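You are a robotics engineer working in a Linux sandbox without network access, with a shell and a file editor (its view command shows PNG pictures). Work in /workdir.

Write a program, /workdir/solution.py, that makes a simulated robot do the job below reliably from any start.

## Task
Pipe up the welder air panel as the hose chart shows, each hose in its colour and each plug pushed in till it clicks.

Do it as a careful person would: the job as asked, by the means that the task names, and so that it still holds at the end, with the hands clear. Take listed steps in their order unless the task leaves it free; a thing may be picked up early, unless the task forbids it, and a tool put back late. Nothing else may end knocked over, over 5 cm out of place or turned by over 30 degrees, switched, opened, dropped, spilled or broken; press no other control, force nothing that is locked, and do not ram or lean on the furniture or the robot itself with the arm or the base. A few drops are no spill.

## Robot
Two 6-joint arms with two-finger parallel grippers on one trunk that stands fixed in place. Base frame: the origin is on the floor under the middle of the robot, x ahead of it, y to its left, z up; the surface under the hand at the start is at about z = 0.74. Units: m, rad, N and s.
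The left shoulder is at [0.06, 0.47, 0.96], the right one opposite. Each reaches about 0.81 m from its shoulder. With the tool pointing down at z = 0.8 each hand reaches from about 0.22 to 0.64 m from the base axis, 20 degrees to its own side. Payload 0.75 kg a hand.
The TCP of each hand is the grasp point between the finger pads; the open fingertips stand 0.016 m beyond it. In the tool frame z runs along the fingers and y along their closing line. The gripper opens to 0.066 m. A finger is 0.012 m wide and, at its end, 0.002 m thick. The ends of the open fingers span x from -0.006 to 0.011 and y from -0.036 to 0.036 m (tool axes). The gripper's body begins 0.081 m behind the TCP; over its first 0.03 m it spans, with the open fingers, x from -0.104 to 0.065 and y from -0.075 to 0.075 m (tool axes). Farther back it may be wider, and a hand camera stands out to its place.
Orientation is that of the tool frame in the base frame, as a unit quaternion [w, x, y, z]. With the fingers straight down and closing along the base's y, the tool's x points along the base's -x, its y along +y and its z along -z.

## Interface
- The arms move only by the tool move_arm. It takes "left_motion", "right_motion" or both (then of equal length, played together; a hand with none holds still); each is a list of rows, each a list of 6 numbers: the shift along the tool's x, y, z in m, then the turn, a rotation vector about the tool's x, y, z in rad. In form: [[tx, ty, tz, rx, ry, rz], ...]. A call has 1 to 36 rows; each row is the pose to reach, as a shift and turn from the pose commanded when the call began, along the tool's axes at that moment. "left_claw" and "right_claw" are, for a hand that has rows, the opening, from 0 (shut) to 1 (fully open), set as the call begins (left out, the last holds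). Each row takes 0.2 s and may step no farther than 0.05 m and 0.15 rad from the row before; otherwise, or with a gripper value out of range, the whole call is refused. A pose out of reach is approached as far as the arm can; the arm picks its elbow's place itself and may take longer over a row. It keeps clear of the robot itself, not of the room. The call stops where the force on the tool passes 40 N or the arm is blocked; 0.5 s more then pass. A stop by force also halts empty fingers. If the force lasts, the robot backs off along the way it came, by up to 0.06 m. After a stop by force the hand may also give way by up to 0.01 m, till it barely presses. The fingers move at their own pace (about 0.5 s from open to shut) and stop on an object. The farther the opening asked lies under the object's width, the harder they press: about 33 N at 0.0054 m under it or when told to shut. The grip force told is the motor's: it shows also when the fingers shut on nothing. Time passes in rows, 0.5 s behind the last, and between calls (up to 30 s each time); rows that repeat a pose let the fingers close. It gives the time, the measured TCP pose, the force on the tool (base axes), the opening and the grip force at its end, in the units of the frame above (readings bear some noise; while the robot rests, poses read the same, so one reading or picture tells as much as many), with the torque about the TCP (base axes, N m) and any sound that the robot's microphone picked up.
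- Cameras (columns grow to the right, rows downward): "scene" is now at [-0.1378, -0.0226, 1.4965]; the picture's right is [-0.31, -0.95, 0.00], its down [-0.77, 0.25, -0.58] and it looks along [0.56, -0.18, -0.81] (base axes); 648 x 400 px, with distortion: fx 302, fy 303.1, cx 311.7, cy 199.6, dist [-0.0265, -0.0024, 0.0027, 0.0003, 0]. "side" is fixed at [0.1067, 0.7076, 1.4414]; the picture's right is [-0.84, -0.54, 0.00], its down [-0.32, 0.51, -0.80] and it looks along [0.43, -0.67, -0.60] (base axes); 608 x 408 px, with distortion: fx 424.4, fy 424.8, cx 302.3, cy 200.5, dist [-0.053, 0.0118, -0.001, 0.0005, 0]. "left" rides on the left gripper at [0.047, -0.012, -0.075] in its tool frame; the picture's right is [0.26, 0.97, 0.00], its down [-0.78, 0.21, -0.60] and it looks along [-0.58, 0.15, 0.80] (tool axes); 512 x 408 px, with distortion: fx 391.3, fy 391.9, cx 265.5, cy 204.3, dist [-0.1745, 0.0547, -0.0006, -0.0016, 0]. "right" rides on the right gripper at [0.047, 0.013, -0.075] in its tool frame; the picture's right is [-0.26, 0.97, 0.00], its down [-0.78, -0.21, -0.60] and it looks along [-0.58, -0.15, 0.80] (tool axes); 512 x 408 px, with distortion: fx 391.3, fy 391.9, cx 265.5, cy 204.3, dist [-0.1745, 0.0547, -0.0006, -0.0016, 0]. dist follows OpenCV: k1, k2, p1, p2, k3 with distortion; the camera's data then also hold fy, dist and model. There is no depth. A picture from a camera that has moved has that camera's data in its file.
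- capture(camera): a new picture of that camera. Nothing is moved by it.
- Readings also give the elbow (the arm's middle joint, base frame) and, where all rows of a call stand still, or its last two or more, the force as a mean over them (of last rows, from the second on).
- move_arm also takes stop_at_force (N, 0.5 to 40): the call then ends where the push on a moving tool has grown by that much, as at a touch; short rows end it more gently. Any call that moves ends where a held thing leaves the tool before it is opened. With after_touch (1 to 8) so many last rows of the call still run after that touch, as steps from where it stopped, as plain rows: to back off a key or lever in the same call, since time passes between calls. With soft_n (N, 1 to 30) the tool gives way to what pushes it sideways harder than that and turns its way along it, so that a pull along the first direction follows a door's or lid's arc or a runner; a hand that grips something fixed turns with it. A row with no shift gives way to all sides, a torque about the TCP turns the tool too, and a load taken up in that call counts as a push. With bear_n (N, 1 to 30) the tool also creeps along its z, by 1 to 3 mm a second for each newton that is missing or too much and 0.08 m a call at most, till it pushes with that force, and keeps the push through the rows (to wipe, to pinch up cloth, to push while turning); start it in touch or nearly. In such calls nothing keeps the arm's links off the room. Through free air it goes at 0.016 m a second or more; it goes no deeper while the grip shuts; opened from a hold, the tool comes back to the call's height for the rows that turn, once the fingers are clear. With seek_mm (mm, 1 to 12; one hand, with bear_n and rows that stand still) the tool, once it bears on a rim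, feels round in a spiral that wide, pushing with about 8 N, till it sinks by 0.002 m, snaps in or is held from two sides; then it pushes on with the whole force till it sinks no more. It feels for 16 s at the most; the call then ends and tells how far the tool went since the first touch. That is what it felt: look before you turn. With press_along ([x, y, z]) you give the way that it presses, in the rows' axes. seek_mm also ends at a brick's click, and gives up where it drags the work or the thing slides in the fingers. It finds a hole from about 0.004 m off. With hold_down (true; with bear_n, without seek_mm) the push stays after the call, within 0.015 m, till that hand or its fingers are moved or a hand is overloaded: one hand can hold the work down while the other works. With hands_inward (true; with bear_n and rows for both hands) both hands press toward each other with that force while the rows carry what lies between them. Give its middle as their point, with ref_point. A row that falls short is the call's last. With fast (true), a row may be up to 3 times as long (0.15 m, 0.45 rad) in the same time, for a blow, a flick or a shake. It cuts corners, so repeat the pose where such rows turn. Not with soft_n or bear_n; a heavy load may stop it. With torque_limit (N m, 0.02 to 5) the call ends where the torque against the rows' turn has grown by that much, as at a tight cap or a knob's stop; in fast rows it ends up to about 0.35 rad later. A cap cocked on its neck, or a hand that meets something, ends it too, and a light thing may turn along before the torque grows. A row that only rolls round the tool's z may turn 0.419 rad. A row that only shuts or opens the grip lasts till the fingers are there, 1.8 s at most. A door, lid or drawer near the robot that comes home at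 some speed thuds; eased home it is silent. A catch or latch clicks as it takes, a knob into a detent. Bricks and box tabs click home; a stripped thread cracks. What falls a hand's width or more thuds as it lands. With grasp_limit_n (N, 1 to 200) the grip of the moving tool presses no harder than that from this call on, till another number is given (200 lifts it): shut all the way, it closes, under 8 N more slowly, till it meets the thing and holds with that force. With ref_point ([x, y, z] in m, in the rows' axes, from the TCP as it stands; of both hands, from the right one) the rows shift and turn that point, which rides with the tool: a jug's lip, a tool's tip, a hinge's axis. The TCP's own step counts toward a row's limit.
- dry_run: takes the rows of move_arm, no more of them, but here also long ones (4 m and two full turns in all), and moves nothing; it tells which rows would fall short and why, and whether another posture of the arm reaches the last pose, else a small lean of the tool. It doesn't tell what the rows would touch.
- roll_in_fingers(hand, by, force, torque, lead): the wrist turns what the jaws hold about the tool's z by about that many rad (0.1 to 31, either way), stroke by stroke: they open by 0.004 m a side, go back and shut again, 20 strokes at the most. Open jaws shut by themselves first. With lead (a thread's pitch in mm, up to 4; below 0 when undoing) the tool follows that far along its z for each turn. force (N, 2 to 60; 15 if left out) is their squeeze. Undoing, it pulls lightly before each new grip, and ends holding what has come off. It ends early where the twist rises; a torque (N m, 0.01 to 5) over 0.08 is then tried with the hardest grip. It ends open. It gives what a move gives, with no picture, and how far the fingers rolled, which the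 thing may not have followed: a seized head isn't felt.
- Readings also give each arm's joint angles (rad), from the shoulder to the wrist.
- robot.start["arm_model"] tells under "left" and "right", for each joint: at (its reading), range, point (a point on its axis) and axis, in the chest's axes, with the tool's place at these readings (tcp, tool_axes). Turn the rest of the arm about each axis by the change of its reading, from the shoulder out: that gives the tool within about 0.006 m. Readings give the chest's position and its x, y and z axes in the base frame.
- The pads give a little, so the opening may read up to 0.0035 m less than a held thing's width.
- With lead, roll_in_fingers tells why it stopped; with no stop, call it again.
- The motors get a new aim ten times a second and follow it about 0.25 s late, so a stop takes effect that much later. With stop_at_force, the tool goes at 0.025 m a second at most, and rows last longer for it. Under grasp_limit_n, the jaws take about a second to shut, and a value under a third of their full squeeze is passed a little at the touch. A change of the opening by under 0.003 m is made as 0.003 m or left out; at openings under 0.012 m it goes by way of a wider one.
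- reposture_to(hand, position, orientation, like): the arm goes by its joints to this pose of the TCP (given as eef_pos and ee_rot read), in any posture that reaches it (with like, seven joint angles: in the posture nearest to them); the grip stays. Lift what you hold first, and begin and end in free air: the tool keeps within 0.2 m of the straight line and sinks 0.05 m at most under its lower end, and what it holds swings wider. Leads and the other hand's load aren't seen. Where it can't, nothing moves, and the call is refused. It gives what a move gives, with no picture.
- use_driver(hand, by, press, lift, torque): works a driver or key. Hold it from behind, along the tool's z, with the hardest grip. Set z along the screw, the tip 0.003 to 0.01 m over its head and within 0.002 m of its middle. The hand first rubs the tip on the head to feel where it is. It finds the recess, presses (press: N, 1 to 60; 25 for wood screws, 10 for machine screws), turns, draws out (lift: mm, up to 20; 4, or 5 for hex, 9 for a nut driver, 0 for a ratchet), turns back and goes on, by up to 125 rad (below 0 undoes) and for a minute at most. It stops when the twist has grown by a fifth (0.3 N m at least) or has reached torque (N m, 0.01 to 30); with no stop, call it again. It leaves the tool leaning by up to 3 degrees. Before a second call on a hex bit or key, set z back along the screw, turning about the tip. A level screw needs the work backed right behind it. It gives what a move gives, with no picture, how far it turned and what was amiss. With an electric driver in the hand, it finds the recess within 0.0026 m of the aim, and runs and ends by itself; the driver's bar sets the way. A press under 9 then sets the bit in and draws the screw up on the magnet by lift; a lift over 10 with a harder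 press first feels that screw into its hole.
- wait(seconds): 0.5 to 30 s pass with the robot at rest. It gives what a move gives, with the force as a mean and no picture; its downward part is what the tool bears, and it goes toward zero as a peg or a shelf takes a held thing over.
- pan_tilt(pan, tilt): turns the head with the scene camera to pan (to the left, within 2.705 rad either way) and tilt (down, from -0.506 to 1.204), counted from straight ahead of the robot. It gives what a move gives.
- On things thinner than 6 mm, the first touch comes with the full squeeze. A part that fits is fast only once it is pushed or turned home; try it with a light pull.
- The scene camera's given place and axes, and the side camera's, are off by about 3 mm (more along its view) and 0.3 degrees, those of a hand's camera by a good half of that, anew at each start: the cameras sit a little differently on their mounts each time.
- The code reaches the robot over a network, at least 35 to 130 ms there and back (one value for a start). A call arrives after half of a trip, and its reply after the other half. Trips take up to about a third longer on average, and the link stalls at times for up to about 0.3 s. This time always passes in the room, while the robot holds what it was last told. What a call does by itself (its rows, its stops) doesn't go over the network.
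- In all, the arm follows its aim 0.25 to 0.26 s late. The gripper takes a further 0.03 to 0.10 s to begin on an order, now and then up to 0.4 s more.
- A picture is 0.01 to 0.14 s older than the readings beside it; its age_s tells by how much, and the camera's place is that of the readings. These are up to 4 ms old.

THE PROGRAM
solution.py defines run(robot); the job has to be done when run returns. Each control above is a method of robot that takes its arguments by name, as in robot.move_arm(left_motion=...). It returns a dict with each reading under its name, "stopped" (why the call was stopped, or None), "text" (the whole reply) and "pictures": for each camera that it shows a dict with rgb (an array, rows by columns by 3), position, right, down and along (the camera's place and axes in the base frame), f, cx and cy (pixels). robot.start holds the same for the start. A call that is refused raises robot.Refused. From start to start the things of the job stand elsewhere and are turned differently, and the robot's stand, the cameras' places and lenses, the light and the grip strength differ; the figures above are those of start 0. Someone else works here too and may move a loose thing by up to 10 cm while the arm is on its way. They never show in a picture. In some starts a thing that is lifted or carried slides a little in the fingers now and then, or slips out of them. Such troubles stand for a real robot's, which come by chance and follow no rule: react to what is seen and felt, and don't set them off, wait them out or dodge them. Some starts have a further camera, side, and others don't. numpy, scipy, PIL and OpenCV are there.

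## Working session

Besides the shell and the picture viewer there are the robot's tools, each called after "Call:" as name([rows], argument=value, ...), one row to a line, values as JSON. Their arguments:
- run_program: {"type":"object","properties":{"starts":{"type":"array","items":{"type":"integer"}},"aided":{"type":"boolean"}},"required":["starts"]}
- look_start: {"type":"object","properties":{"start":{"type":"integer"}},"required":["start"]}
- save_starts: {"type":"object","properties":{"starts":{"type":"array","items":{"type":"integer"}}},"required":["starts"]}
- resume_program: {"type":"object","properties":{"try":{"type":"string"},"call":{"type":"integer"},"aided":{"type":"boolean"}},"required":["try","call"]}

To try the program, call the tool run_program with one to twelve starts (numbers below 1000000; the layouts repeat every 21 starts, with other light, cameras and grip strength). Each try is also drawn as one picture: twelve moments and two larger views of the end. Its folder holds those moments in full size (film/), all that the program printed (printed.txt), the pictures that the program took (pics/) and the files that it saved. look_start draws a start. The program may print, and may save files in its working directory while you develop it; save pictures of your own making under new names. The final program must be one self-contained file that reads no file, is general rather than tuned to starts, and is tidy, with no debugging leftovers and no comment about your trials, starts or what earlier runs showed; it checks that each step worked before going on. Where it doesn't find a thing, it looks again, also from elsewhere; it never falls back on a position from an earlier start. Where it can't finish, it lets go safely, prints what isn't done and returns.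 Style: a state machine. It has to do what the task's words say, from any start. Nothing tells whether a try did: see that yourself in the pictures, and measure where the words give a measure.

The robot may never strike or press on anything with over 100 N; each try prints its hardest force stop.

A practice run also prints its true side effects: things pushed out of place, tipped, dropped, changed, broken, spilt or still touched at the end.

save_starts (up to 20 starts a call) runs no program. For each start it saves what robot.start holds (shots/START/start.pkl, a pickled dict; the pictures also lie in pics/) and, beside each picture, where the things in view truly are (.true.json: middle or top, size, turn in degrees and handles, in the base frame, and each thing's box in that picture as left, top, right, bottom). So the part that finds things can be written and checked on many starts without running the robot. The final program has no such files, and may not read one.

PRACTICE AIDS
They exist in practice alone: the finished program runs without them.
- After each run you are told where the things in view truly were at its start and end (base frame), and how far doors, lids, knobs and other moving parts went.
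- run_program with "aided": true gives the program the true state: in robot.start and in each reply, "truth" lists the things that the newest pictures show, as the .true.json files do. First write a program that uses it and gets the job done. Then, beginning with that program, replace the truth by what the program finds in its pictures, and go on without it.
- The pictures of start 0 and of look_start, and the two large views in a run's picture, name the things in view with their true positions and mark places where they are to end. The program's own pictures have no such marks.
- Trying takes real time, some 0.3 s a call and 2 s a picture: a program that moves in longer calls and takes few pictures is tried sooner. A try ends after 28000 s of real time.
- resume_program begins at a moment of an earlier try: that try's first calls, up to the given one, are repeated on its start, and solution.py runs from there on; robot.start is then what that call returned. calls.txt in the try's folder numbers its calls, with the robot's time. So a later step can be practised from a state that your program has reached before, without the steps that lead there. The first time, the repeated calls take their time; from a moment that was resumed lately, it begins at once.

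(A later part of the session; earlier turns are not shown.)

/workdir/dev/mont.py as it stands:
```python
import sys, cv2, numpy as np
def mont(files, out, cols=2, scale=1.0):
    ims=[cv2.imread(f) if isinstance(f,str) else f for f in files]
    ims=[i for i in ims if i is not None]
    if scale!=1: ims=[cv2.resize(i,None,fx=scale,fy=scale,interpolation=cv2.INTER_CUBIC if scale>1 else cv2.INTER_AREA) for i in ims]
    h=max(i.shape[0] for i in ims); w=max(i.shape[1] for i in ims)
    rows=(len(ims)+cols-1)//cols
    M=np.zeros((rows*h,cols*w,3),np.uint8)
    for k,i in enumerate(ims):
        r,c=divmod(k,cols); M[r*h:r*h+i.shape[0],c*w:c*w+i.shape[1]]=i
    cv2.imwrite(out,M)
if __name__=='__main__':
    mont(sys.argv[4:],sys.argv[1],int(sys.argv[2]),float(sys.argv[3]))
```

```bash
cd /workdir; cat src/b_plug.py
```

```text
# ---------------------------------------------------------------- the plugs

def probe_table():
    """Points on and beside a plug as (along, lean, spread, sideways, part).

    A point lies at along + lean * c + spread * |c| on the axis, c being the cotangent of the
    angle between the axis and the line of sight.
    """
    rows = []
    for side in (-6, -3, 0, 3, 6):
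        height = np.sqrt(64 - side ** 2)
        rows += [(-17.5 * (1 - f), height * f, -height * (1 - f), side, 0) for f in (0.1, 0.37, 0.63, 0.9)]
        rows += [(along, height, 0, side, 1) for along in (2, 5.5, 9)]
    for sign in (-1, 1):
        rows += [(along, 0, 0, 10 * sign, 2) for along in (-16, -11, -6, -1)]
        rows += [(along, 0, -3, 7.3 * sign, 3) for along in (-20.5, -24)]
        rows += [(along, 0, -3, 1.2 * sign, 4) for along in (-22, -26, -30)]
    rows = np.array(rows)
    return rows[:, :4].T * MM, rows[:, 4] == np.arange(5)[:, None]


PROBES, PROBE_PARTS = probe_table()

# A plug's radius along its axis, its rims as (along, radius, way out, kind, degrees between points),
# and the stations at which its flanks are sought.
PROFILE = MM * np.array([[-34, -26.1, -26, -18.1, -18, -17, 11.5, 12, 12.1, 20, 22, 25, 27, 28],
                         [3, 3, 3.6, 5, 7, 8, 8, 7.6, 2.8, 2.8, 3.2, 3.1, 2.2, 0]])
RIMS = ((0, 8, 1, "seam", 9), (-17.4, 7.7, -1, "coloured", 10), (11.8, 7.8, 1, "steel", 12),
        (-18, 5.05, 1, "crease", 18), (-26, 3.5, 1, "crease", 24))
FLANKS = np.array([-30, -27.5, -24.5, -22, -19.5, -15, -12.5, -10, -7.5, -5, -2.5, 2, 4.5, 7, 9.5, 15, 22.5])


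def plug_score(view, colour, seams, axes):
    """For each pose, how well the picture shows a plug there: 1 is a perfect match."""
    sight = unit(seams - view.eye)
    cosine = np.clip((sight * axes).sum(-1, keepdims=True), -0.95, 0.95)
    cot = cosine / np.sqrt(1 - cosine ** 2)
    along = PROBES[0] + PROBES[1] * cot + PROBES[2] * np.abs(cot)
    sideways = unit(np.cross(sight, axes))
    pixels = view.project(seams[:, None] + along[..., None] * axes[:, None] + PROBES[3][:, None] * sideways[:, None])
    seen = view.visible(pixels).astype(np.float32)
    values = sample(view.colour(colour), pixels)
    if colour == "black":
        values = np.clip((values - 0.42) / 0.28, 0, 1)
    unseen = np.array([0.4, 0.6, 0.2, 0.2, 0.7], np.float32)
    share = ((values * seen) @ PROBE_PARTS.T + ((1 - seen) @ PROBE_PARTS.T) * unseen) / PROBE_PARTS.sum(1)
    return share @ [1.0, -0.6, -0.6, -0.25, 0.3] - 0.3


def climb(view, colour, build, values, spans, rounds=4):
    """Searches the parameters of build(values) -> (seams, axes) for the best plug_score."""
    draws = np.random.default_rng(0).uniform(-1, 1, (rounds, 300, len(values)))
    draws[:, 0] = 0
    for k in range(rounds):
        trials = values + draws[k] * spans * 0.55 ** k
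        scores = plug_score(view, colour, *build(trials))
        values = trials[scores.argmax()]
    seams, axes = build(values[None])
    return Plug(colour, seams[0], axes[0], scores.max())


def pierces(starts, ways, sign):
    """Whether rays in a plug's own axes meet its body, ahead of their starts (sign 1) or behind (-1)."""
    steps = sign * np.arange(1, 50) * MM
    points = starts[:, None] + steps[:, None] * ways[:, None]
    radii = np.interp(points[..., 0], *PROFILE, left=0, right=0)
    return (np.hypot(points[..., 1], points[..., 2]) < radii - 0.15 * MM).any(1)


def outline(plug, eye):
    """The edges of a plug that the eye sees.

    Gives points in the plug's own axes, the way across the edge at each, and whether its colour ends there.
    """
    eye = (eye - plug.seam) @ upright(plug.axis)
    forward, near = np.array([1.0, 0, 0]), unit(eye * [0, 1, 1])
    sideways = np.cross(forward, near)
    rows = []
    for along, radius, way, kind, step in RIMS:
        angles = np.radians(np.arange(-180, 180, step))[:, None]
        radial = np.cos(angles) * near + np.sin(angles) * sideways
        points = MM * (along * forward + radius * radial)
        across = unit(np.cross(np.cross(forward, radial), points - eye))
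        across *= way * np.sign(across[:, :1])
        rows += [(point, out, kind) for point, out in zip(points, across) if abs(out[0]) > 0.15]
    for along in FLANKS * MM:
        radius = np.interp(along, *PROFILE)
        cosine = min(radius / np.hypot(*eye[1:]), 1)
        for sign in (-1, 1):
            out = cosine * near + sign * np.sqrt(1 - cosine ** 2) * sideways
            rows.append((along * forward + radius * out, out, "coloured" if along < 0 else "steel"))
    ball = (TIP - 3 * MM) * forward
    ahead = unit(np.cross(sideways, ball - eye))
    for angle in np.radians(np.arange(-75, 76, 15)):
        out = np.cos(angle) * ahead * np.sign(ahead[0]) + np.sin(angle) * sideways
        rows.append((ball + 3 * MM * out, out, "steel"))
    points, across, kinds = (np.array(column) for column in zip(*rows))
    beside = points + 0.5 * MM * across * np.isin(kinds, ("coloured", "steel"))[:, None]
    sight = unit(points - eye)
    free = ~pierces(beside, sight, 1) | np.isin(kinds, ("seam", "crease"))
    kept = free & ~pierces(beside, sight, -1)
    return points[kept], across[kept], np.isin(kinds[kept], ("coloured", "seam"))


def fit_plug(view, plug, axes, middle, slack, reaches=(2.5, 1.8, 1.2, 0.8)):
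    """Fits a plug's outline to the picture's edges; its score tells the share of them that is found.

    The plug is expected at middle, pointing along the first of axes; slack tells how far off it may
    be along the three axes and in its turn about the second and third.
    """
    def build(values):
        return Plug(plug.colour, middle + axes @ values[:3], axes @ heading(values[4], values[3]))

    local = axes.T @ plug.axis
    values = np.append(axes.T @ (plug.seam - middle), [np.arcsin(local[2]), np.arctan2(local[1], local[0])])
    pixel = np.linalg.norm(plug.seam - view.eye) / view.focal[0]
    for reach in reaches:
        now = build(values)
        body, across, coloured = outline(now, view.eye)
        frame = pose(upright(now.axis), now.seam)
        starts = view.project(place(frame, body))
        normals = unit(view.project(place(frame, body + MM * across)) - starts)
        span = reach * MM / pixel + 1
        steps = np.arange(-span - 2, span + 2.01, 0.5)
        pixels = starts[:, None] + steps[:, None] * normals[:, None]
        rgb = ndimage.gaussian_filter1d(sample(view.smooth, pixels), 1.4, axis=1, order=1)
        strength = np.linalg.norm(rgb, axis=2)
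        share = sample(view.colour(plug.colour), pixels)
        drop = np.clip(np.roll(share, 4, 1) - np.roll(share, -4, 1), 0, 0.5) * 2
        strength[coloured] *= (0.1 + drop)[coloured]
        best = (strength * np.exp(-0.5 * (steps / span) ** 2))[:, 4:-4].argmax(1) + 4
        rows = np.arange(len(body))
        peak = strength[rows[:, None], best[:, None] + np.arange(-2, 3)] ** 2
        offsets = steps[best] + 0.5 * (peak @ np.arange(-2, 3)) / (peak.sum(1) + 1e-12)
        seen = view.visible(starts) & view.visible(starts + 3 * normals)
        weights = seen * np.minimum(strength[rows, best] / np.where(coloured, 0.02, 0.012), 1)

        def misses(trial):
            moved = build(trial)
            spin = turn(np.cross(now.axis, moved.axis)) @ frame[:3, :3]
            return ((view.project(moved.seam + body @ spin.T) - starts) * normals).sum(1) - offsets

        slopes, first = jacobian(misses, values), values
        for _ in range(6):
            miss = slopes @ (values - first) - offsets
            trust = weights / (1 + (miss / (0.5 + 0.2 * reach * MM / pixel)) ** 2) ** 2
            pull = 1 / np.array(slack) ** 2 / (1 + (values / slack / 2) ** 2)
            values = values - np.linalg.solve((slopes.T * trust) @ slopes + np.diag(pull),
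                                              slopes.T @ (trust * miss) + pull * values)
    plug = build(values)
    plug.score = np.sum(np.sqrt(weights) / (1 + (miss / (0.8 + 0.15 * MM / pixel)) ** 4)) / max(seen.sum(), 30)
    return plug


def fit_held(view, expected):
    """The plug between the fingers, in tool axes; expected is about where it should be."""
    guess, axes = expected.moved(view.tool), view.tool[:3, :3] @ expected.axes()
    starts = [guess]
    for pitch in np.radians(np.arange(-27, 28, 9)):
        def build(trials):
            return guess.seam + trials @ axes.T, np.tile(axes @ heading(0, pitch), (len(trials), 1))

        starts.append(climb(view, expected.colour, build, np.zeros(3), [10 * MM, 3 * MM, 6 * MM]))
    for _ in range(3):
        fits = [fit_plug(view, start, axes, guess.seam, [5 * MM, 1.5 * MM, 3 * MM, 0.15, 0.02]) for start in starts]
        best = max(fits, key=lambda plug: plug.score - 0.15 * np.linalg.norm(plug.axis - guess.axis))
        if best.score > 0.76:
            break
        sight = unit(best.seam - view.eye)
        starts = [best] + [Plug(best.colour, best.seam + depth * MM * sight, turn(pitch * axes[:, 1]) @ best.axis)
                           for depth in (-8, -3, 3, 8) for pitch in (-0.1, 0, 0.1)]
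    return best.moved(np.linalg.inv(view.tool))


def sleeve_spots(view, colour):
    """Pixels in the middle of patches of this colour that are about as thick as a sleeve."""
    inside = ((view.colour(colour) > 0.56) & (view.open > 0)).astype(np.uint8)
    inside = cv2.morphologyEx(inside, cv2.MORPH_CLOSE, np.ones((3, 3), np.uint8))
    depth = cv2.GaussianBlur(cv2.distanceTransform(inside, cv2.DIST_L2, 5), (0, 0), 1.0)
    rows, columns = np.nonzero((depth == ndimage.maximum_filter(depth, 9)) & (depth > 1))
    pixels = np.column_stack([columns, rows]).astype(float)
    sink = -view.rays(pixels)[:, 2]
    distance = (view.eye[2] - TABLE_Z - PLUG_RADIUS) / np.maximum(sink, 1e-3)
    thickness = depth[rows, columns] * distance / view.focal[0]
    kept = []
    for k in np.argsort(-thickness):
        apart = all(np.linalg.norm(pixels[k] - pixels[j]) > 1.2 * depth[rows[j], columns[j]] for j in kept)
        if apart and 3.8 * MM < thickness[k] < 22 * MM and distance[k] < 1.5:
            kept.append(k)
    return pixels[kept]


def fit_lying(view, plug):
    """Fits a plug that is expected to lie on the bench about here; its score is for edges and colours together."""
    middle = np.append(plug.seam[:2], REST_Z)
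    plug = fit_plug(view, plug, upright(unit(plug.axis * [1, 1, 0])), middle, [0.02, 0.02, 1.5 * MM, 0.06, 0.3])
    plug.score = 0.65 * plug.score + 0.35 * plug_score(view, plug.colour, plug.seam[None], plug.axis[None])[0]
    return plug


def refit(view, plug):
    """The best fit close to a guess."""
    shifts = MM * np.array([(0, 0, 0), (-4, 0, 0), (4, 0, 0), (0, -3, 0), (0, 3, 0), (-3, 0, 4), (3, 0, 4)])
    fits = [fit_lying(view, plug.moved(pose(position=shift))) for shift in shifts @ upright(plug.axis).T]
    return max(fits, key=lambda fit: fit.score)


def guess_plugs(view, colour, panel):
    """Rough poses of plugs on the bench, from the patches of their colour."""
    for pixel in sleeve_spots(view, colour):
        ray, ground = view.rays(pixel), view.on_plane(pixel, UP * REST_Z, UP)
        if not (-0.45 < panel.local(ground)[0] < 0.01 and abs(ground[1]) < 0.7):
            continue

        def build(trials):
            axes = heading(trials[:, 3], trials[:, 4])
            middles = ground + np.outer(trials[:, 2] / ray[2], ray) + trials[:, :2] @ np.eye(3)[:2]
            return middles - SLEEVE_END / 2 * axes, axes

        trials = np.array([(dx, dy, 0, yaw, 0) for yaw in np.radians(np.arange(0, 360, 12))
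                           for dx in (-3 * MM, 0, 3 * MM) for dy in (-3 * MM, 0, 3 * MM)])
        scores = plug_score(view, colour, *build(trials))
        if scores.max() > 0.2:
            for spans in ([4 * MM, 4 * MM, 0, 0.25, 0], [4 * MM, 4 * MM, 9 * MM, 0.25, 0.2]):
                yield climb(view, colour, build, trials[scores.argmax()], spans)


def find_plugs(view, colour, panel, hints=()):
    """The loose plugs of this colour that the picture shows, the surest first; hints are where some were before."""
    plugs = [fit_lying(view, guess) for guess in guess_plugs(view, colour, panel) if guess.score > 0.3]
    plugs += [refit(view, hint) for hint in hints if view.visible(view.project(hint.seam))]
    kept = []
    for plug in sorted(plugs, key=lambda plug: -plug.score):
        if all(np.linalg.norm(plug.at(-9 * MM) - other.at(-9 * MM)) > 16 * MM for other in kept):
            plug = refit(view, plug) if 0.42 < plug.score < 0.72 else plug
            in_front = panel.local(np.array([plug.at(TIP), plug.at(-0.04)]))[:, 0].max() < 14 * MM
            if in_front and plug.score > (0.6 if colour == "black" else 0.52):
                kept.append(plug)
    return kept


def find_in_port(view, colour, panel, port):
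    """The plug of this colour that sticks in a port, however deep, or None."""
    home, axes = panel.seated(colour, port), panel.frame[:3, :3]
    if not view.visible(view.project(home.seam)):
        return None

    def build(trials):
        return home.seam + trials @ axes.T, np.tile(home.axis, (len(trials), 1))

    guess = climb(view, colour, build, np.array([-4 * MM, 0, 0]), [9 * MM, 4 * MM, 2 * MM])
    plug = max((fit_plug(view, start, axes, home.seam, [0.01, 3 * MM, 1.5 * MM, 0.03, 0.03]) for start in (guess, home)),
               key=lambda fit: fit.score)
    depth, sideways, rise = (plug.seam - home.seam) @ axes
    plausible = -SEATED_DEPTH < depth < 4 * MM and np.hypot(sideways, rise) < 3.5 * MM
    tinted = colour == "black" or plug_score(view, colour, plug.seam[None], plug.axis[None])[0] > 0.25
    return plug if plausible and tinted and plug.score > 0.5 else None


def trace_hose(view, plug, length):
    """Follows the hose this far from a plug's boot, over the bench or sagging from a port.

    Gives a row for each step: the point, the heading toward the plug, and how well the hose shows there.
    """
    shade, bends = view.colour(plug.colour) * view.open, np.linspace(-0.36, 0.36, 9)
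    start = plug.at(BOOT_END)
    rise, reach = (start[2] - TABLE_Z - HOSE_RADIUS, 0.22) if start[2] > TABLE_Z + 0.03 else (5 * MM, 0.04)
    paths, scores = np.array([[[*start, np.arctan2(plug.axis[1], plug.axis[0]), 1]]]), np.zeros(1)
    for along in np.arange(1, length / HOSE_STEP + 0.5) * HOSE_STEP:
        yaws = (paths[:, -1, 3, None] + bends).ravel()
        points = np.repeat(paths[:, -1, :3], len(bends), axis=0) - HOSE_STEP * heading(yaws)
        points[:, 2] = TABLE_Z + HOSE_RADIUS + rise * max(1 - (along / reach) ** 2, 0)
        offsets = np.array([0, 1.5, -1.5, 6.5, -6.5])[:, None, None] * MM * heading(yaws + np.pi / 2)
        pixels = view.project(points + offsets)
        shades = sample(shade, pixels)
        ridge = shades[:3].mean(0) - 0.4 * shades[3:].sum(0)
        trials = (scores[:, None] - 2 * bends ** 2).ravel() + np.where(view.visible(pixels[0]), ridge, 0.15)
        order = np.argsort(-trials)
        cells = np.round(np.column_stack([points[order, :2] / (2 * MM), yaws[order] / 0.15]))
        kept = order[np.sort(np.unique(cells, axis=0, return_index=True)[1])[:300]]
        rows = np.column_stack([points, yaws, ridge])[kept]
        paths, scores = np.concatenate([paths[kept // len(bends)], rows[:, None]], axis=1), trials[kept]
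    return paths[0, 1:]



def find_strands(views, panel, centre, heights):
    """Spots around centre at which all pictures that show them have a hose.

    Heights tells, for each colour that is sought, how high over the bench such a hose may be.
    """
    grid = np.mgrid[-0.14:0.06:4 * MM, -0.1:0.1:4 * MM, HOSE_RADIUS:0.075:5 * MM].reshape(3, -1).T
    spots = grid + np.append(centre[:2], TABLE_Z)
    shown, agreed = np.zeros(len(spots), bool), {colour: grid[:, 2] < height for colour, height in heights.items()}
    for view in views:
        pixels = view.project(spots)
        behind = view.eye + (spots - view.eye) * (view.eye[2] - TABLE_Z) / np.maximum(view.eye[2] - spots[:, 2:], MM)
        seen = view.visible(pixels) & (panel.local(behind)[:, 0] < -8 * MM)
        shown |= seen
        tinted = np.max([view.colour(colour) for colour in COLOURS if colour != "black"], axis=0)
        shadows = ndimage.maximum_filter(tinted, int(14 * MM * view.focal[0] / np.linalg.norm(view.eye - centre)))
        for colour in heights:
            shade = view.colour(colour) - (0.06 + shadows if colour == "black" else 0)
            agreed[colour] &= ~seen | (sample(ndimage.maximum_filter(shade, 3), pixels) > 0.6)
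    return spots[shown & (sum(agreed.values()) > 0)]
```

```bash
cd /workdir/dev; python tr.py 012_start24 | cut -c1-220 | head -120
```

```text
red1 t=37 #21 l 0.00 c0.0 at [-73 370 7]/-25/0 s0.86 leash 97 >[-140 395 8]o0 g5.3 <#56   right hand out of reach, approached as far as the arm can: row 6 (row 6: the arm would meet the robot's body; 
 !t=58 #55 find: the hand did not arrive <#76   right hand out of reach, approached as far as the arm can: row 5 (row 5: the arm would meet the robot's body; short by 0.012 m and 0.035 rad)>
 !t=92 #75 find: the hand did not arrive
red12 t=138 #81 r 0.00 c0.0 at [-173 -1 8]/1/1 s0.92 leash 97 >[-140 -485 8]o0 g4.6
blue0 t=173 #101 l 0.00 c0.0 at [-101 214 7]/-18/0 s0.90 leash 97 >[-140 525 8]o0 g5.3
 !t=195 #137 find: the plug was not found x4
```

```bash
cd /workdir/dev; python tr.py 012_start21 | cut -c1-220 | head -120; cat lib.py; cat cr.py h1.py
```

```text
red2 t=33 #21 l 0.00 c0.2 at [-122 296 7]/21/2 s0.90 leash 109 >[-140 485 8]o0 g4.5
blue13 t=73 #46 r 0.00 c0.0 at [-116 -347 7]/-14/1 s0.90 leash 97 >[-140 -525 8]o0 g5.1
red12 t=103 #64 r 0.00 c0.0 at [-111 -140 7]/-12/0 s0.91 leash 97 >[-140 -405 8]o0 g4.5
blue3 t=136 #84 l 0.00 c1.2 at [-171 224 6]/35/2 s0.91 leash 121 >[-140 365 8]o0 g4.5
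green8 t=166 #102 l 0.00 c0.0 at [-86 89 7]/-19/0 s0.86 leash 97 >[-140 -85 8]o0 g1.9
 !t=166 #102 grasp: the fingers closed to 1.9 mm
green8 t=185 #116 l 0.00 c0.0 at [-88 87 7]/-24/-0 s0.87 leash 97 >[-140 -85 8]o0 g1.9
 !t=185 #116 grasp: the fingers closed to 1.9 mm
green8 t=204 #130 l 0.00 c0.0 at [-83 89 7]/-28/0 s0.85 leash 97 >[-140 -85 8]o0 g2.2
 !t=204 #130 grasp: the fingers closed to 2.2 mm
green8 t=229 #147 l 0.00 c0.1 at [-68 107 7]/-18/0 s0.87 leash 103 >[-140 -85 8]o0 g3.2
green8 t=260 #165 r 0.00 c0.0 at [-109 -3 7]/12/1 s0.89 leash 103 >[-140 -165 8]o0 g8.6
 !t=260 #165 grasp: the fingers closed to 8.6 mm
green10 t=288 #182 r 0.00 c0.9 at [-127 -40 7]/-18/0 s0.88 leash 97 >[-140 -115 8]o0 g3.2
yellow7 t=325 #202 l 0.65 c0.5 at [-160 141 7]/43/1 s0.90 >[-120 161 8]o0 g14.7 g15.0 {-1.1,0.1>14.7 f48/17 STOP}
import sys,glob,pickle,time,json
sys.path.insert(0,'/workdir/dev')
import importlib.util
open('/workdir/dev/_core.py','w').write(''.join(open(f).read() for f in sorted(glob.glob('/workdir/src/[a-z]_*.py'))))
from _core import *
from mont import mont
np.set_printoptions(precision=4,suppress=True,linewidth=170)
def loadlog(d): return pickle.load(open(('/workdir/runs/'+d if '/' not in d else d)+'/log.pkl','rb'))
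def pic(entry,c=None):
    ps=entry[2]['pictures']; c=c or list(ps)[0]; p=dict(ps[c])
    p['rgb']=cv2.imdecode(np.frombuffer(p['rgb'],np.uint8),1); return p
class Fake:
    def __init__(s,start): s.start=start
def bgr(view): return np.ascontiguousarray((view.rgb[...,::-1]*255).astype(np.uint8))
def draw(im,view,plug,k=1,text=None):
    pts,_,c=outline(plug,view.eye); pts=place(pose(upright(plug.axis),plug.seam),pts)
    for u,cc in zip(view.project(pts),c): cv2.circle(im,tuple(np.round(((u+.5)*k-.5)*8).astype(int)),8,(255,0,255) if cc else (255,255,0),-1,cv2.LINE_AA,3)
    cv2.putText(im,text or '%.2f'%plug.score,tuple((view.project(plug.seam)*k+[15,0]).astype(int)),0,0.5,(0,0,255),1)
def tplugs(truth):
    out=[]
    for t in truth:
        if 'plug' in t['name']:
            a=heading(np.radians(t['yaw']+90),np.radians(90-t['tilt'])); out.append(Plug(t['name'].split()[0],np.array(t['centre'])-0.001*a,a))
    return out
def views(run):
    V=pickle.load(open('/workdir/runs/%s/views.pkl'%run,'rb'))
    class D(dict):
        def __getitem__(s,i):
            import copy; v=copy.copy(dict.__getitem__(s,i)); v.rgb=v.rgb.astype(np.float32)/255; v.smooth=cv2.GaussianBlur(v.rgb,(0,0),0.6); v.open=v.open.astype(np.float32); v.maps={}; return v
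    return D(V)
def crop(view,centre,half=(70,95),k=3):
    c=np.round(centre).astype(int); im=(np.clip(view.rgb[...,::-1]*1.3,0,1)**0.75*255).astype(np.uint8)
    im=cv2.copyMakeBorder(im,200,200,200,200,0)[c[1]+200-half[1]:c[1]+200+half[1],c[0]+200-half[0]:c[0]+200+half[0]]
    im=cv2.resize(im,None,fx=k,fy=k,interpolation=cv2.INTER_CUBIC); o=c-np.array(half)
    def dot(us,col,r=8):
        for u in np.reshape(us,(-1,2)): cv2.circle(im,tuple(np.round(((u-o+.5)*k-.5)*8).astype(int).tolist()),r,col,-1,cv2.LINE_AA,3)
    return im,dot

def overlay(v,p,half=(60,85),k=3,text=''):
    im,dot=crop(v,v.project(p.at(-0.004)),half,k); pts,_,cc=outline(p,v.eye); u=v.project(place(pose(upright(p.axis),p.seam),pts)); vis=v.visible(u)
    dot(u[vis&cc],(255,0,255),10); dot(u[vis&~cc],(255,255,0),10); dot(u[~vis],(0,0,255),6); cv2.putText(im,text,(3,16),0,0.55,(0,255,255),2); return im

def views(run):
    return pickle.load(open('/workdir/runs/%s/views.pkl'%run,'rb'))
_LOGS={}
def getview(run,i,hide=True):
    if run not in _LOGS: _LOGS[run]=(loadlog(run),views(run))
    L,V=_LOGS[run]; d=V[i]; v=View(pic(L[i])); v.frame,v.tool,v.rings=d['frame'],d['tool'],[]; panel=Panel(*d['panel'])
    for side in (-1,1): v.hide(place(v.tool,(FINGER+[0,d['gap']/2,0])*[1,side,1]),4)
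    if hide:
        for c,p in d['seated']:
            for corners in panel.seated(c,p).hulls(): v.hide(corners,1)
    return v,panel,d
def noted(run,colour=None):
    import re
    out=[]; i=None
    for l in open('/workdir/runs/%s/trace.txt'%run):
        m=re.match(r'\s+#(\d+) look',l)
        if m: i=int(m.group(1))
        m=re.match(r'\s+(\*?)(\d+) (\w+) \[(\S+) (\S+) (\S+)\]/(\S+)/(\S+) s(\S+)',l)
        if m and colour in (None,m.group(3)): out.append((i,m.group(3),np.array([float(m.group(k)) for k in (4,5,6)]),float(m.group(7)),float(m.group(8)),float(m.group(9))))
    return out
def asplug(panel,c,loc,yaw,pitch): return Plug(c,place(panel.frame,loc*MM-[0,0,PORT_HEIGHT]),heading(np.radians(yaw),np.radians(pitch)))
from lib import *
# usage: cr.py cols run:idx ...   crops around the fingertips
ims=[]
for a in sys.argv[2:]:
    run,i=a.split(':'); L=loadlog(run); im=pic(L[int(i)])['rgb'][...,::-1]
    im=(np.clip(im/255*1.25,0,1)**0.8*255).astype(np.uint8); cv2.putText(im,a,(5,22),0,0.6,(0,255,255),2); ims.append(cv2.resize(im,(400,319),interpolation=cv2.INTER_AREA))
c=int(sys.argv[1])
while len(ims)%c: ims.append(ims[0]*0)
cv2.imwrite('/workdir/pics/a.png',np.vstack([np.hstack(ims[k:k+c]) for k in range(0,len(ims),c)]))
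from lib import *
# top-down rectification of head pictures
ims=[]
for r in sys.argv[1:]:
    run,i=(r.split(':')+[None])[:2]; L=loadlog(run)
    idx=[k for k,e in enumerate(L) if 'scene' in e[2]['pictures'] and e[0]=='capture']; v=View(pic(L[idx[int(i or 0)]],'scene'))
    xs=np.arange(0.7,0.1,-0.002); ys=np.arange(0.9,-0.9,-0.002)
    P=np.stack(np.broadcast_arrays(xs[:,None],ys[None],0.745),-1); im=(sample(v.rgb,v.project(P))[...,::-1]*255).astype(np.uint8).copy()
    for y in np.arange(-0.8,0.81,0.2): cv2.putText(im,'%.1f'%y,(int((0.9-y)/0.002)-12,295),0,0.4,(0,255,255),1)
    for x in np.arange(0.2,0.7,0.1): cv2.putText(im,'-%.1f'%x,(0,int((0.7-x)/0.002)+4),0,0.4,(0,255,255),1)
    cv2.putText(im,r,(60,15),0,0.5,(0,255,255),1); ims.append(im)
while len(ims)%2: ims.append(ims[0]*0)
cv2.imwrite('/workdir/pics/a.png',np.vstack([np.hstack(ims[k:k+2]) for k in range(0,len(ims),2)]))
```

```bash
cd /workdir/dev; sed -n 1,400p ../runs/012_start24/trace.txt | cut -c1-250 | awk '/t=5[0-9] /{p=1} p' | grep -v "^    feel" | head -190
```

```text
FIND red1 t=56 #34 
    move l [300 426 912] err [-1.0 0.2 -1.5] F [-0 1 -7] gap 65.8 q [0.17 -0.24 2.35 0.03 1.06 0.25]
  #36 look rings [0, 1] 
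      *1 red [-136 434 7]/-4/1 s0.88  
       2 red [-145 364 8]/-13/2 s0.86  
CHOOSE  t=58 #36 
FIND red15 t=58 #36 
    move l [300 470 970] err [-0.8 -0.7 -2.6] F [0 -1 -6] gap 65.8 q [-0.01 -0.34 2.23 0.03 1.29 0.07]
    move r [325 -332 911] err [-0.7 -1.2 0.0] F [-5 -4 0] gap 66.0 q [0.47 -0.07 2.17 0.01 1.07 0.47]
  #39 look rings [13, 14, 15] 
       13 blue [-100 -328 7]/-11/2 s0.91  
       14 blue [-110 -375 7]/-11/1 s0.90  
    move r [295 -319 911] err [2.1 0.9 -0.4] F [6 4 -2] gap 66.0 q [0.56 -0.12 2.23 0.01 1.06 0.06]
  #41 look rings [9, 10, 11, 12, 13, 14, 15] 
       13 blue [-100 -328 8]/-12/2 s0.92  
       9 yellow [-138 -210 8]/-16/-1 s0.86  
       11 yellow [-151 -256 8]/-16/1 s0.90  
    move r [313 -348 911] err [-1.0 -0.6 0.6] F [3 2 -2] gap 66.0 q [0.44 -0.13 2.24 0.01 1.06 0.93]
  #43 look rings [] 
       14 blue [-110 -377 8]/-11/2 s0.90  
       11 yellow [-151 -257 8]/-17/1 s0.87  
    move r [195 -332 911] err [1.4 -0.5 -0.3] F [6 4 -1] gap 66.0 q [0.79 -0.42 2.50 0.00 1.09 0.79]
  #45 look rings [12, 13, 14, 15] 
       13 blue [-100 -328 8]/-11/2 s0.90  
       14 blue [-110 -375 8]/-11/2 s0.89  
       11 yellow [-151 -256 7]/-16/1 s0.88  
    move r [215 -229 911] err [0.4 -1.9 -1.1] F [-3 -6 -2] gap 66.0 q [0.99 -0.11 2.22 0.00 1.06 0.48]
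  #47 look rings [7, 8, 9, 10, 11, 12, 13] 
       12 red [-174 -49 8]/2/-1 s0.84  
       9 yellow [-137 -211 8]/-16/1 s0.91  
       11 yellow [-150 -257 8]/-16/1 s0.91  
       8 green [-73 87 8]/-114/1 s0.54  
       10 green [-66 61 8]/-4/-0 s0.83  
       5 black [-78 -21 8]/-13/0 s0.80  
       6 black [-89 -67 8]/-14/1 s0.80  
    move r [233 -438 911] err [-0.4 0.2 -0.7] F [7 2 -1] gap 66.0 q [0.18 -0.49 2.56 0.00 1.11 0.68]
  #49 look rings [] 
    move r [345 -172 911] err [-1.6 -1.7 -1.0] F [-6 -6 -2] gap 66.0 q [0.80 0.27 1.73 0.01 1.18 0.80]
  #51 look rings [10, 11, 12, 13, 14, 15] 
       12 red [-173 -48 8]/2/-0 s0.90  
       9 yellow [-137 -210 8]/-16/2 s0.93  
       11 yellow [-151 -256 8]/-16/2 s0.92  
    move r [345 -529 911] err [0.8 -0.1 0.8] F [-7 2 -0] gap 66.0 q [-0.21 -0.09 2.19 0.01 1.08 -0.71]
  #53 look rings [13, 14, 15] 
    move r [133 -218 911] err [-1.0 -0.8 -0.8] F [-2 -6 -1] gap 66.0 q [1.29 -0.18 2.30 0.01 1.06 1.78]
  #55 look rings [13, 14] 
       13 blue [-101 -328 8]/-11/1 s0.85  
       14 blue [-111 -375 8]/-11/1 s0.84  
       11 yellow [-151 -256 8]/-16/1 s0.90  
    #56 move_arm  right hand out of reach, approached as far as the arm can: row 6 (row 6: the arm would meet the robot's body; short by 0.024 m and 0.07 rad)
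    move r [115 -387 907] err [3.2 48.5 1.6] F [3 6 -0] gap 66.0 q [1.19 -0.53 2.60 -0.03 1.21 1.35]
find, red plug for port 16: the hand did not arrive
RECOVER red15 t=92 #56 
CHOOSE  t=92 #56 
FIND red15 t=92 #56 
    #57 reposture_to  
    move r [328 -379 911] err [-1.9 -0.3 -1.3] F [-7 -2 -1] gap 66.0 q [0.32 -0.11 2.23 0.00 1.07 -0.30]
  #59 look rings [10, 11, 12, 13, 14, 15] 
       13 blue [-100 -328 8]/-12/2 s0.91  
       14 blue [-110 -375 7]/-11/2 s0.93  
       9 yellow [-137 -210 8]/-19/-0 s0.75  
       11 yellow [-151 -256 8]/-16/0 s0.81  
    move r [315 -246 911] err [-0.9 0.0 -2.4] F [-5 -5 -2] gap 66.0 q [0.72 0.06 2.03 0.01 1.10 1.24]
  #61 look rings [14, 15] 
       13 blue [-101 -328 8]/-11/1 s0.88  
       14 blue [-111 -375 8]/-11/2 s0.89  
       11 yellow [-151 -256 8]/-16/2 s0.92  
    move r [293 -392 911] err [-0.0 0.4 0.1] F [6 3 -1] gap 66.0 q [0.32 -0.24 2.35 -0.00 1.06 0.19]
  #63 look rings [13, 14, 15] 
       13 blue [-101 -328 8]/-12/2 s0.89  
       14 blue [-110 -375 7]/-11/2 s0.91  
    move r [193 -355 911] err [0.2 0.1 -1.4] F [5 3 -1] gap 66.0 q [0.70 -0.49 2.56 0.01 1.11 0.40]
  #65 look rings [10, 11, 12, 13, 14, 15] 
       13 blue [-100 -328 8]/-12/2 s0.89  
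       14 blue [-110 -375 8]/-11/2 s0.88  
       9 yellow [-137 -210 7]/-16/1 s0.87  
       11 yellow [-151 -256 7]/-16/1 s0.89  
    move r [236 -155 911] err [-1.5 -2.3 -0.4] F [-4 -7 -2] gap 66.0 q [1.06 0.11 1.95 0.00 1.12 1.60]
  #67 look rings [12, 13, 14, 15] 
       13 blue [-101 -328 8]/-11/1 s0.86  
       14 blue [-111 -375 8]/-11/1 s0.85  
       9 yellow [-137 -210 8]/-16/1 s0.90  
       11 yellow [-151 -256 8]/-16/1 s0.90  
    move r [219 -459 911] err [-0.6 0.6 1.2] F [6 2 0] gap 66.0 q [0.06 -0.57 2.60 0.01 1.14 0.23]
  #69 look rings [] 
    move r [347 -214 911] err [-1.6 -1.4 -1.4] F [-5 -5 -2] gap 66.0 q [0.72 0.18 1.85 0.01 1.14 0.16]
  #71 look rings [6, 7, 8, 9, 10, 11, 12, 13] 
       13 blue [-101 -328 8]/-11/2 s0.90  
       14 blue [-111 -375 8]/-11/1 s0.73  
       9 yellow [-137 -210 8]/-16/2 s0.91  
       11 yellow [-151 -256 8]/-16/2 s0.90  
       5 black [-77 -20 8]/-17/-0 s0.70  
       6 black [-89 -66 7]/-13/-0 s0.86  
    move r [368 -454 911] err [1.2 -0.6 1.5] F [7 1 -2] gap 66.0 q [0.05 -0.04 2.13 0.00 1.08 0.63]
  #73 look rings [] 
       14 blue [-110 -375 8]/-12/0 s0.75  
    move r [114 -258 911] err [0.5 -1.2 -0.8] F [-2 -6 1] gap 66.0 q [1.31 -0.33 2.44 0.01 1.07 1.23]
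  #75 look rings [9] 
       13 blue [-100 -329 8]/-11/2 s0.84  
       14 blue [-110 -376 8]/-11/2 s0.85  
       9 yellow [-137 -211 8]/-16/2 s0.91  
       11 yellow [-151 -257 8]/-16/2 s0.89  
    #76 move_arm  right hand out of reach, approached as far as the arm can: row 5 (row 5: the arm would meet the robot's body; short by 0.012 m and 0.035 rad)
    move r [135 -481 912] err [-13.0 136.8 -0.8] F [2 7 0] gap 66.0 q [1.03 -0.67 2.66 0.06 1.16 0.70]
find, red plug for port 16: the hand did not arrive
RECOVER red15 t=126 #76 
CHOOSE  t=126 #76 
FIND red12 t=126 #76 
    #77 reposture_to  
    move r [269 -30 911] err [-1.3 -1.9 -2.4] F [-3 -10 -2] gap 66.0 q [1.12 0.51 1.35 0.01 1.32 1.11]
  #79 look rings [6, 7, 8, 9, 10, 11, 12, 13] 
      *12 red [-173 -0 8]/1/2 s0.92  
       15 red [-173 -48 8]/2/1 s0.86  
       10 green [-64 63 8]/-4/-1 s0.79  
       5 black [-77 -20 8]/-13/0 s0.76  
       6 black [-89 -67 8]/-13/1 s0.76  
CHOOSE  t=133 #79 
APPROACH red12 t=133 #79 
    move r [280 4 798] err [-0.3 0.1 -0.9] F [2 2 3] gap 38.9 q [1.13 0.78 1.25 0.00 1.15 1.11]
  #81 look rings [] 
      *12 red [-173 -1 8]/1/1 s0.92  
       15 red [-173 -49 8]/1/1 s0.91  
GRASP red12 t=138 #81 r b1 tilt 0.00 roll 0.00 skew 0.0 open 27 cost 0.0 at [-173 -1 8]/1/1 s0.92 leash 97 land [-140 -485 8]/0/0 s0.00 over 0
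    move r [280 4 773] err [0.6 -1.4 -0.5] F [0 1 2] gap 26.9 q [1.13 0.83 1.26 0.00 1.10 1.11]
    move r [280 5 756] err [-0.2 -0.8 -0.4] F [-2 -2 -2] gap 26.9 q [1.13 0.86 1.25 0.00 1.07 1.11]
    grip gap 4.6 force 33.0
RELAY red12 t=146 #90 
    move r [385 -483 1028] err [-1.3 0.6 -1.5] F [-8 0 -5] gap 4.6 q [-0.04 -0.11 1.81 0.00 1.48 -0.05]
    move r [314 -433 763] err [2.0 -0.2 1.7] F [2 -1 4] gap 4.6 q [0.14 0.24 2.46 0.01 0.47 0.13]
    grip gap 24.5 force 0.1
    move r [316 -433 880] err [-0.8 -0.9 0.0] F [-1 -0 -5] gap 24.5 q [0.14 -0.13 2.37 -0.00 0.93 0.14]
FIND red12 t=160 #94 
    move r [302 -415 911] err [-0.1 -0.5 -0.2] F [2 -2 -6] gap 66.0 q [0.22 -0.23 2.34 0.00 1.06 0.22]
  #96 look rings [14, 15] 
      *12 red [-138 -421 8]/7/2 s0.91  
       15 red [-132 -444 8]/18/1 s0.91  
       14 blue [-110 -375 7]/-12/1 s0.90  
CHOOSE  t=162 #96 
FIND blue0 t=162 #96 
    move r [300 -470 970] err [-0.8 0.4 -1.0] F [2 1 -6] gap 66.0 q [-0.00 -0.35 2.24 0.00 1.29 -0.00]
    move l [340 208 911] err [-1.0 2.0 -0.8] F [-7 6 -2] gap 65.8 q [0.74 0.19 1.85 0.04 1.14 0.81]
  #99 look rings [0, 1, 2, 3, 4, 5] 
      *0 blue [-103 214 7]/-18/2 s0.93  
       3 blue [-88 259 8]/-19/0 s0.88  
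       7 yellow [-141 156 8]/9/2 s0.89  
CHOOSE  t=168 #99 
APPROACH blue0 t=168 #99 
    move l [354 244 798] err [0.4 -0.9 3.2] F [2 -2 3] gap 38.6 q [0.64 0.37 2.01 0.04 0.79 0.40]
  #101 look rings [] 
      *0 blue [-101 214 7]/-18/0 s0.90  
       3 blue [-86 260 7]/-18/0 s0.81  
GRASP blue0 t=173 #101 l b1 tilt 0.00 roll 0.00 skew 0.0 open 27 cost 0.0 at [-101 214 7]/-18/0 s0.90 leash 97 land [-140 525 8]/0/0 s0.00 over 0
    move l [354 244 773] err [0.5 -0.8 1.5] F [2 -1 4] gap 26.6 q [0.64 0.44 2.02 0.04 0.72 0.40]
    move l [354 244 757] err [0.3 -0.4 1.5] F [1 -1 -6] gap 26.6 q [0.64 0.48 2.02 0.04 0.68 0.39]
    grip gap 5.3 force 33.5
RELAY blue0 t=182 #110 
    move l [381 527 1028] err [-1.7 -0.1 -1.0] F [-9 -1 -6] gap 5.3 q [-0.19 -0.10 1.80 0.03 1.49 -0.11]
    move l [312 477 763] err [2.9 -0.2 4.1] F [3 1 4] gap 5.3 q [-0.04 0.23 2.48 0.04 0.46 0.04]
    grip gap 24.2 force 0.1
    move l [313 477 880] err [-1.1 -0.4 0.3] F [-1 -0 -7] gap 24.2 q [-0.04 -0.15 2.39 0.04 0.93 0.04]
FIND blue0 t=194 #114 
    move l [301 457 912] err [-1.4 -0.1 -0.1] F [-1 1 -7] gap 66.0 q [0.04 -0.25 2.36 0.04 1.07 0.12]
  #116 look rings [0] 
       1 red [-136 434 8]/-4/1 s0.89  
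      *0 blue [-141 468 8]/1/1 s0.91  
       3 blue [-139 489 7]/-10/1 s0.90  
CHOOSE  t=195 #116 
FIND black6 t=195 #116 
    move l [354 -26 910] err [-1.4 2.2 -1.4] F [-9 12 -1] gap 66.0 q [0.97 0.66 1.11 0.22 1.17 0.98]
  #118 look rings [6, 7, 8, 9, 10, 11] 
       9 yellow [-137 -211 8]/-15/1 s0.91  
       11 yellow [-151 -257 8]/-15/2 s0.87  
    move l [319 -15 910] err [-0.9 -1.2 -0.4] F [7 -14 -0] gap 66.0 q [1.07 0.54 1.33 0.03 1.02 1.65]
  #120 look rings [4, 5, 6, 7, 8] 
       4 yellow [-134 109 8]/9/0 s0.88  
       8 green [-61 111 8]/-4/-2 s0.84  
       10 green [-65 63 8]/-4/-0 s0.86  
    move l [307 -54 895] err [-0.8 2.0 -1.4] F [-7 14 -1] gap 66.0 q [1.12 0.69 1.10 0.04 1.15 0.71]
  #122 look rings [8, 9, 10, 11, 12, 13, 14] 
       9 yellow [-137 -211 8]/-16/1 s0.88  
    move l [224 -51 913] err [-0.8 0.2 -1.1] F [6 -16 -0] gap 66.0 q [1.24 0.62 1.15 0.09 1.27 1.29]
  #124 look rings [7, 8, 9, 10, 11, 12] 
       8 green [-61 111 8]/-4/-1 s0.85  
       10 green [-65 63 8]/-4/0 s0.86  
    move l [263 32 911] err [0.9 0.9 -0.4] F [6 -14 -0] gap 66.0 q [1.12 0.49 1.37 0.04 1.33 1.70]
  #126 look rings [2, 3, 4, 5, 6] 
       2 red [-140 358 8]/-79/18 s0.64  
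       4 yellow [-134 109 8]/9/0 s0.89  
       7 yellow [-141 157 7]/9/-1 s0.88  
       8 green [-60 111 8]/-4/1 s0.84  
```

```bash
cd /workdir/dev; python cr.py 3 012_start24:79 012_start24:81 012_start24:118 012_start24:120 012_start24:122 012_start24:124; cp ../pics/a.png ../pics/b.png; python h1.py 012_start24:0 012_start24:-1 012_start21:0 012_start21:-1 012_start25:0 012_start25:-1
```

```text
(no output)
```

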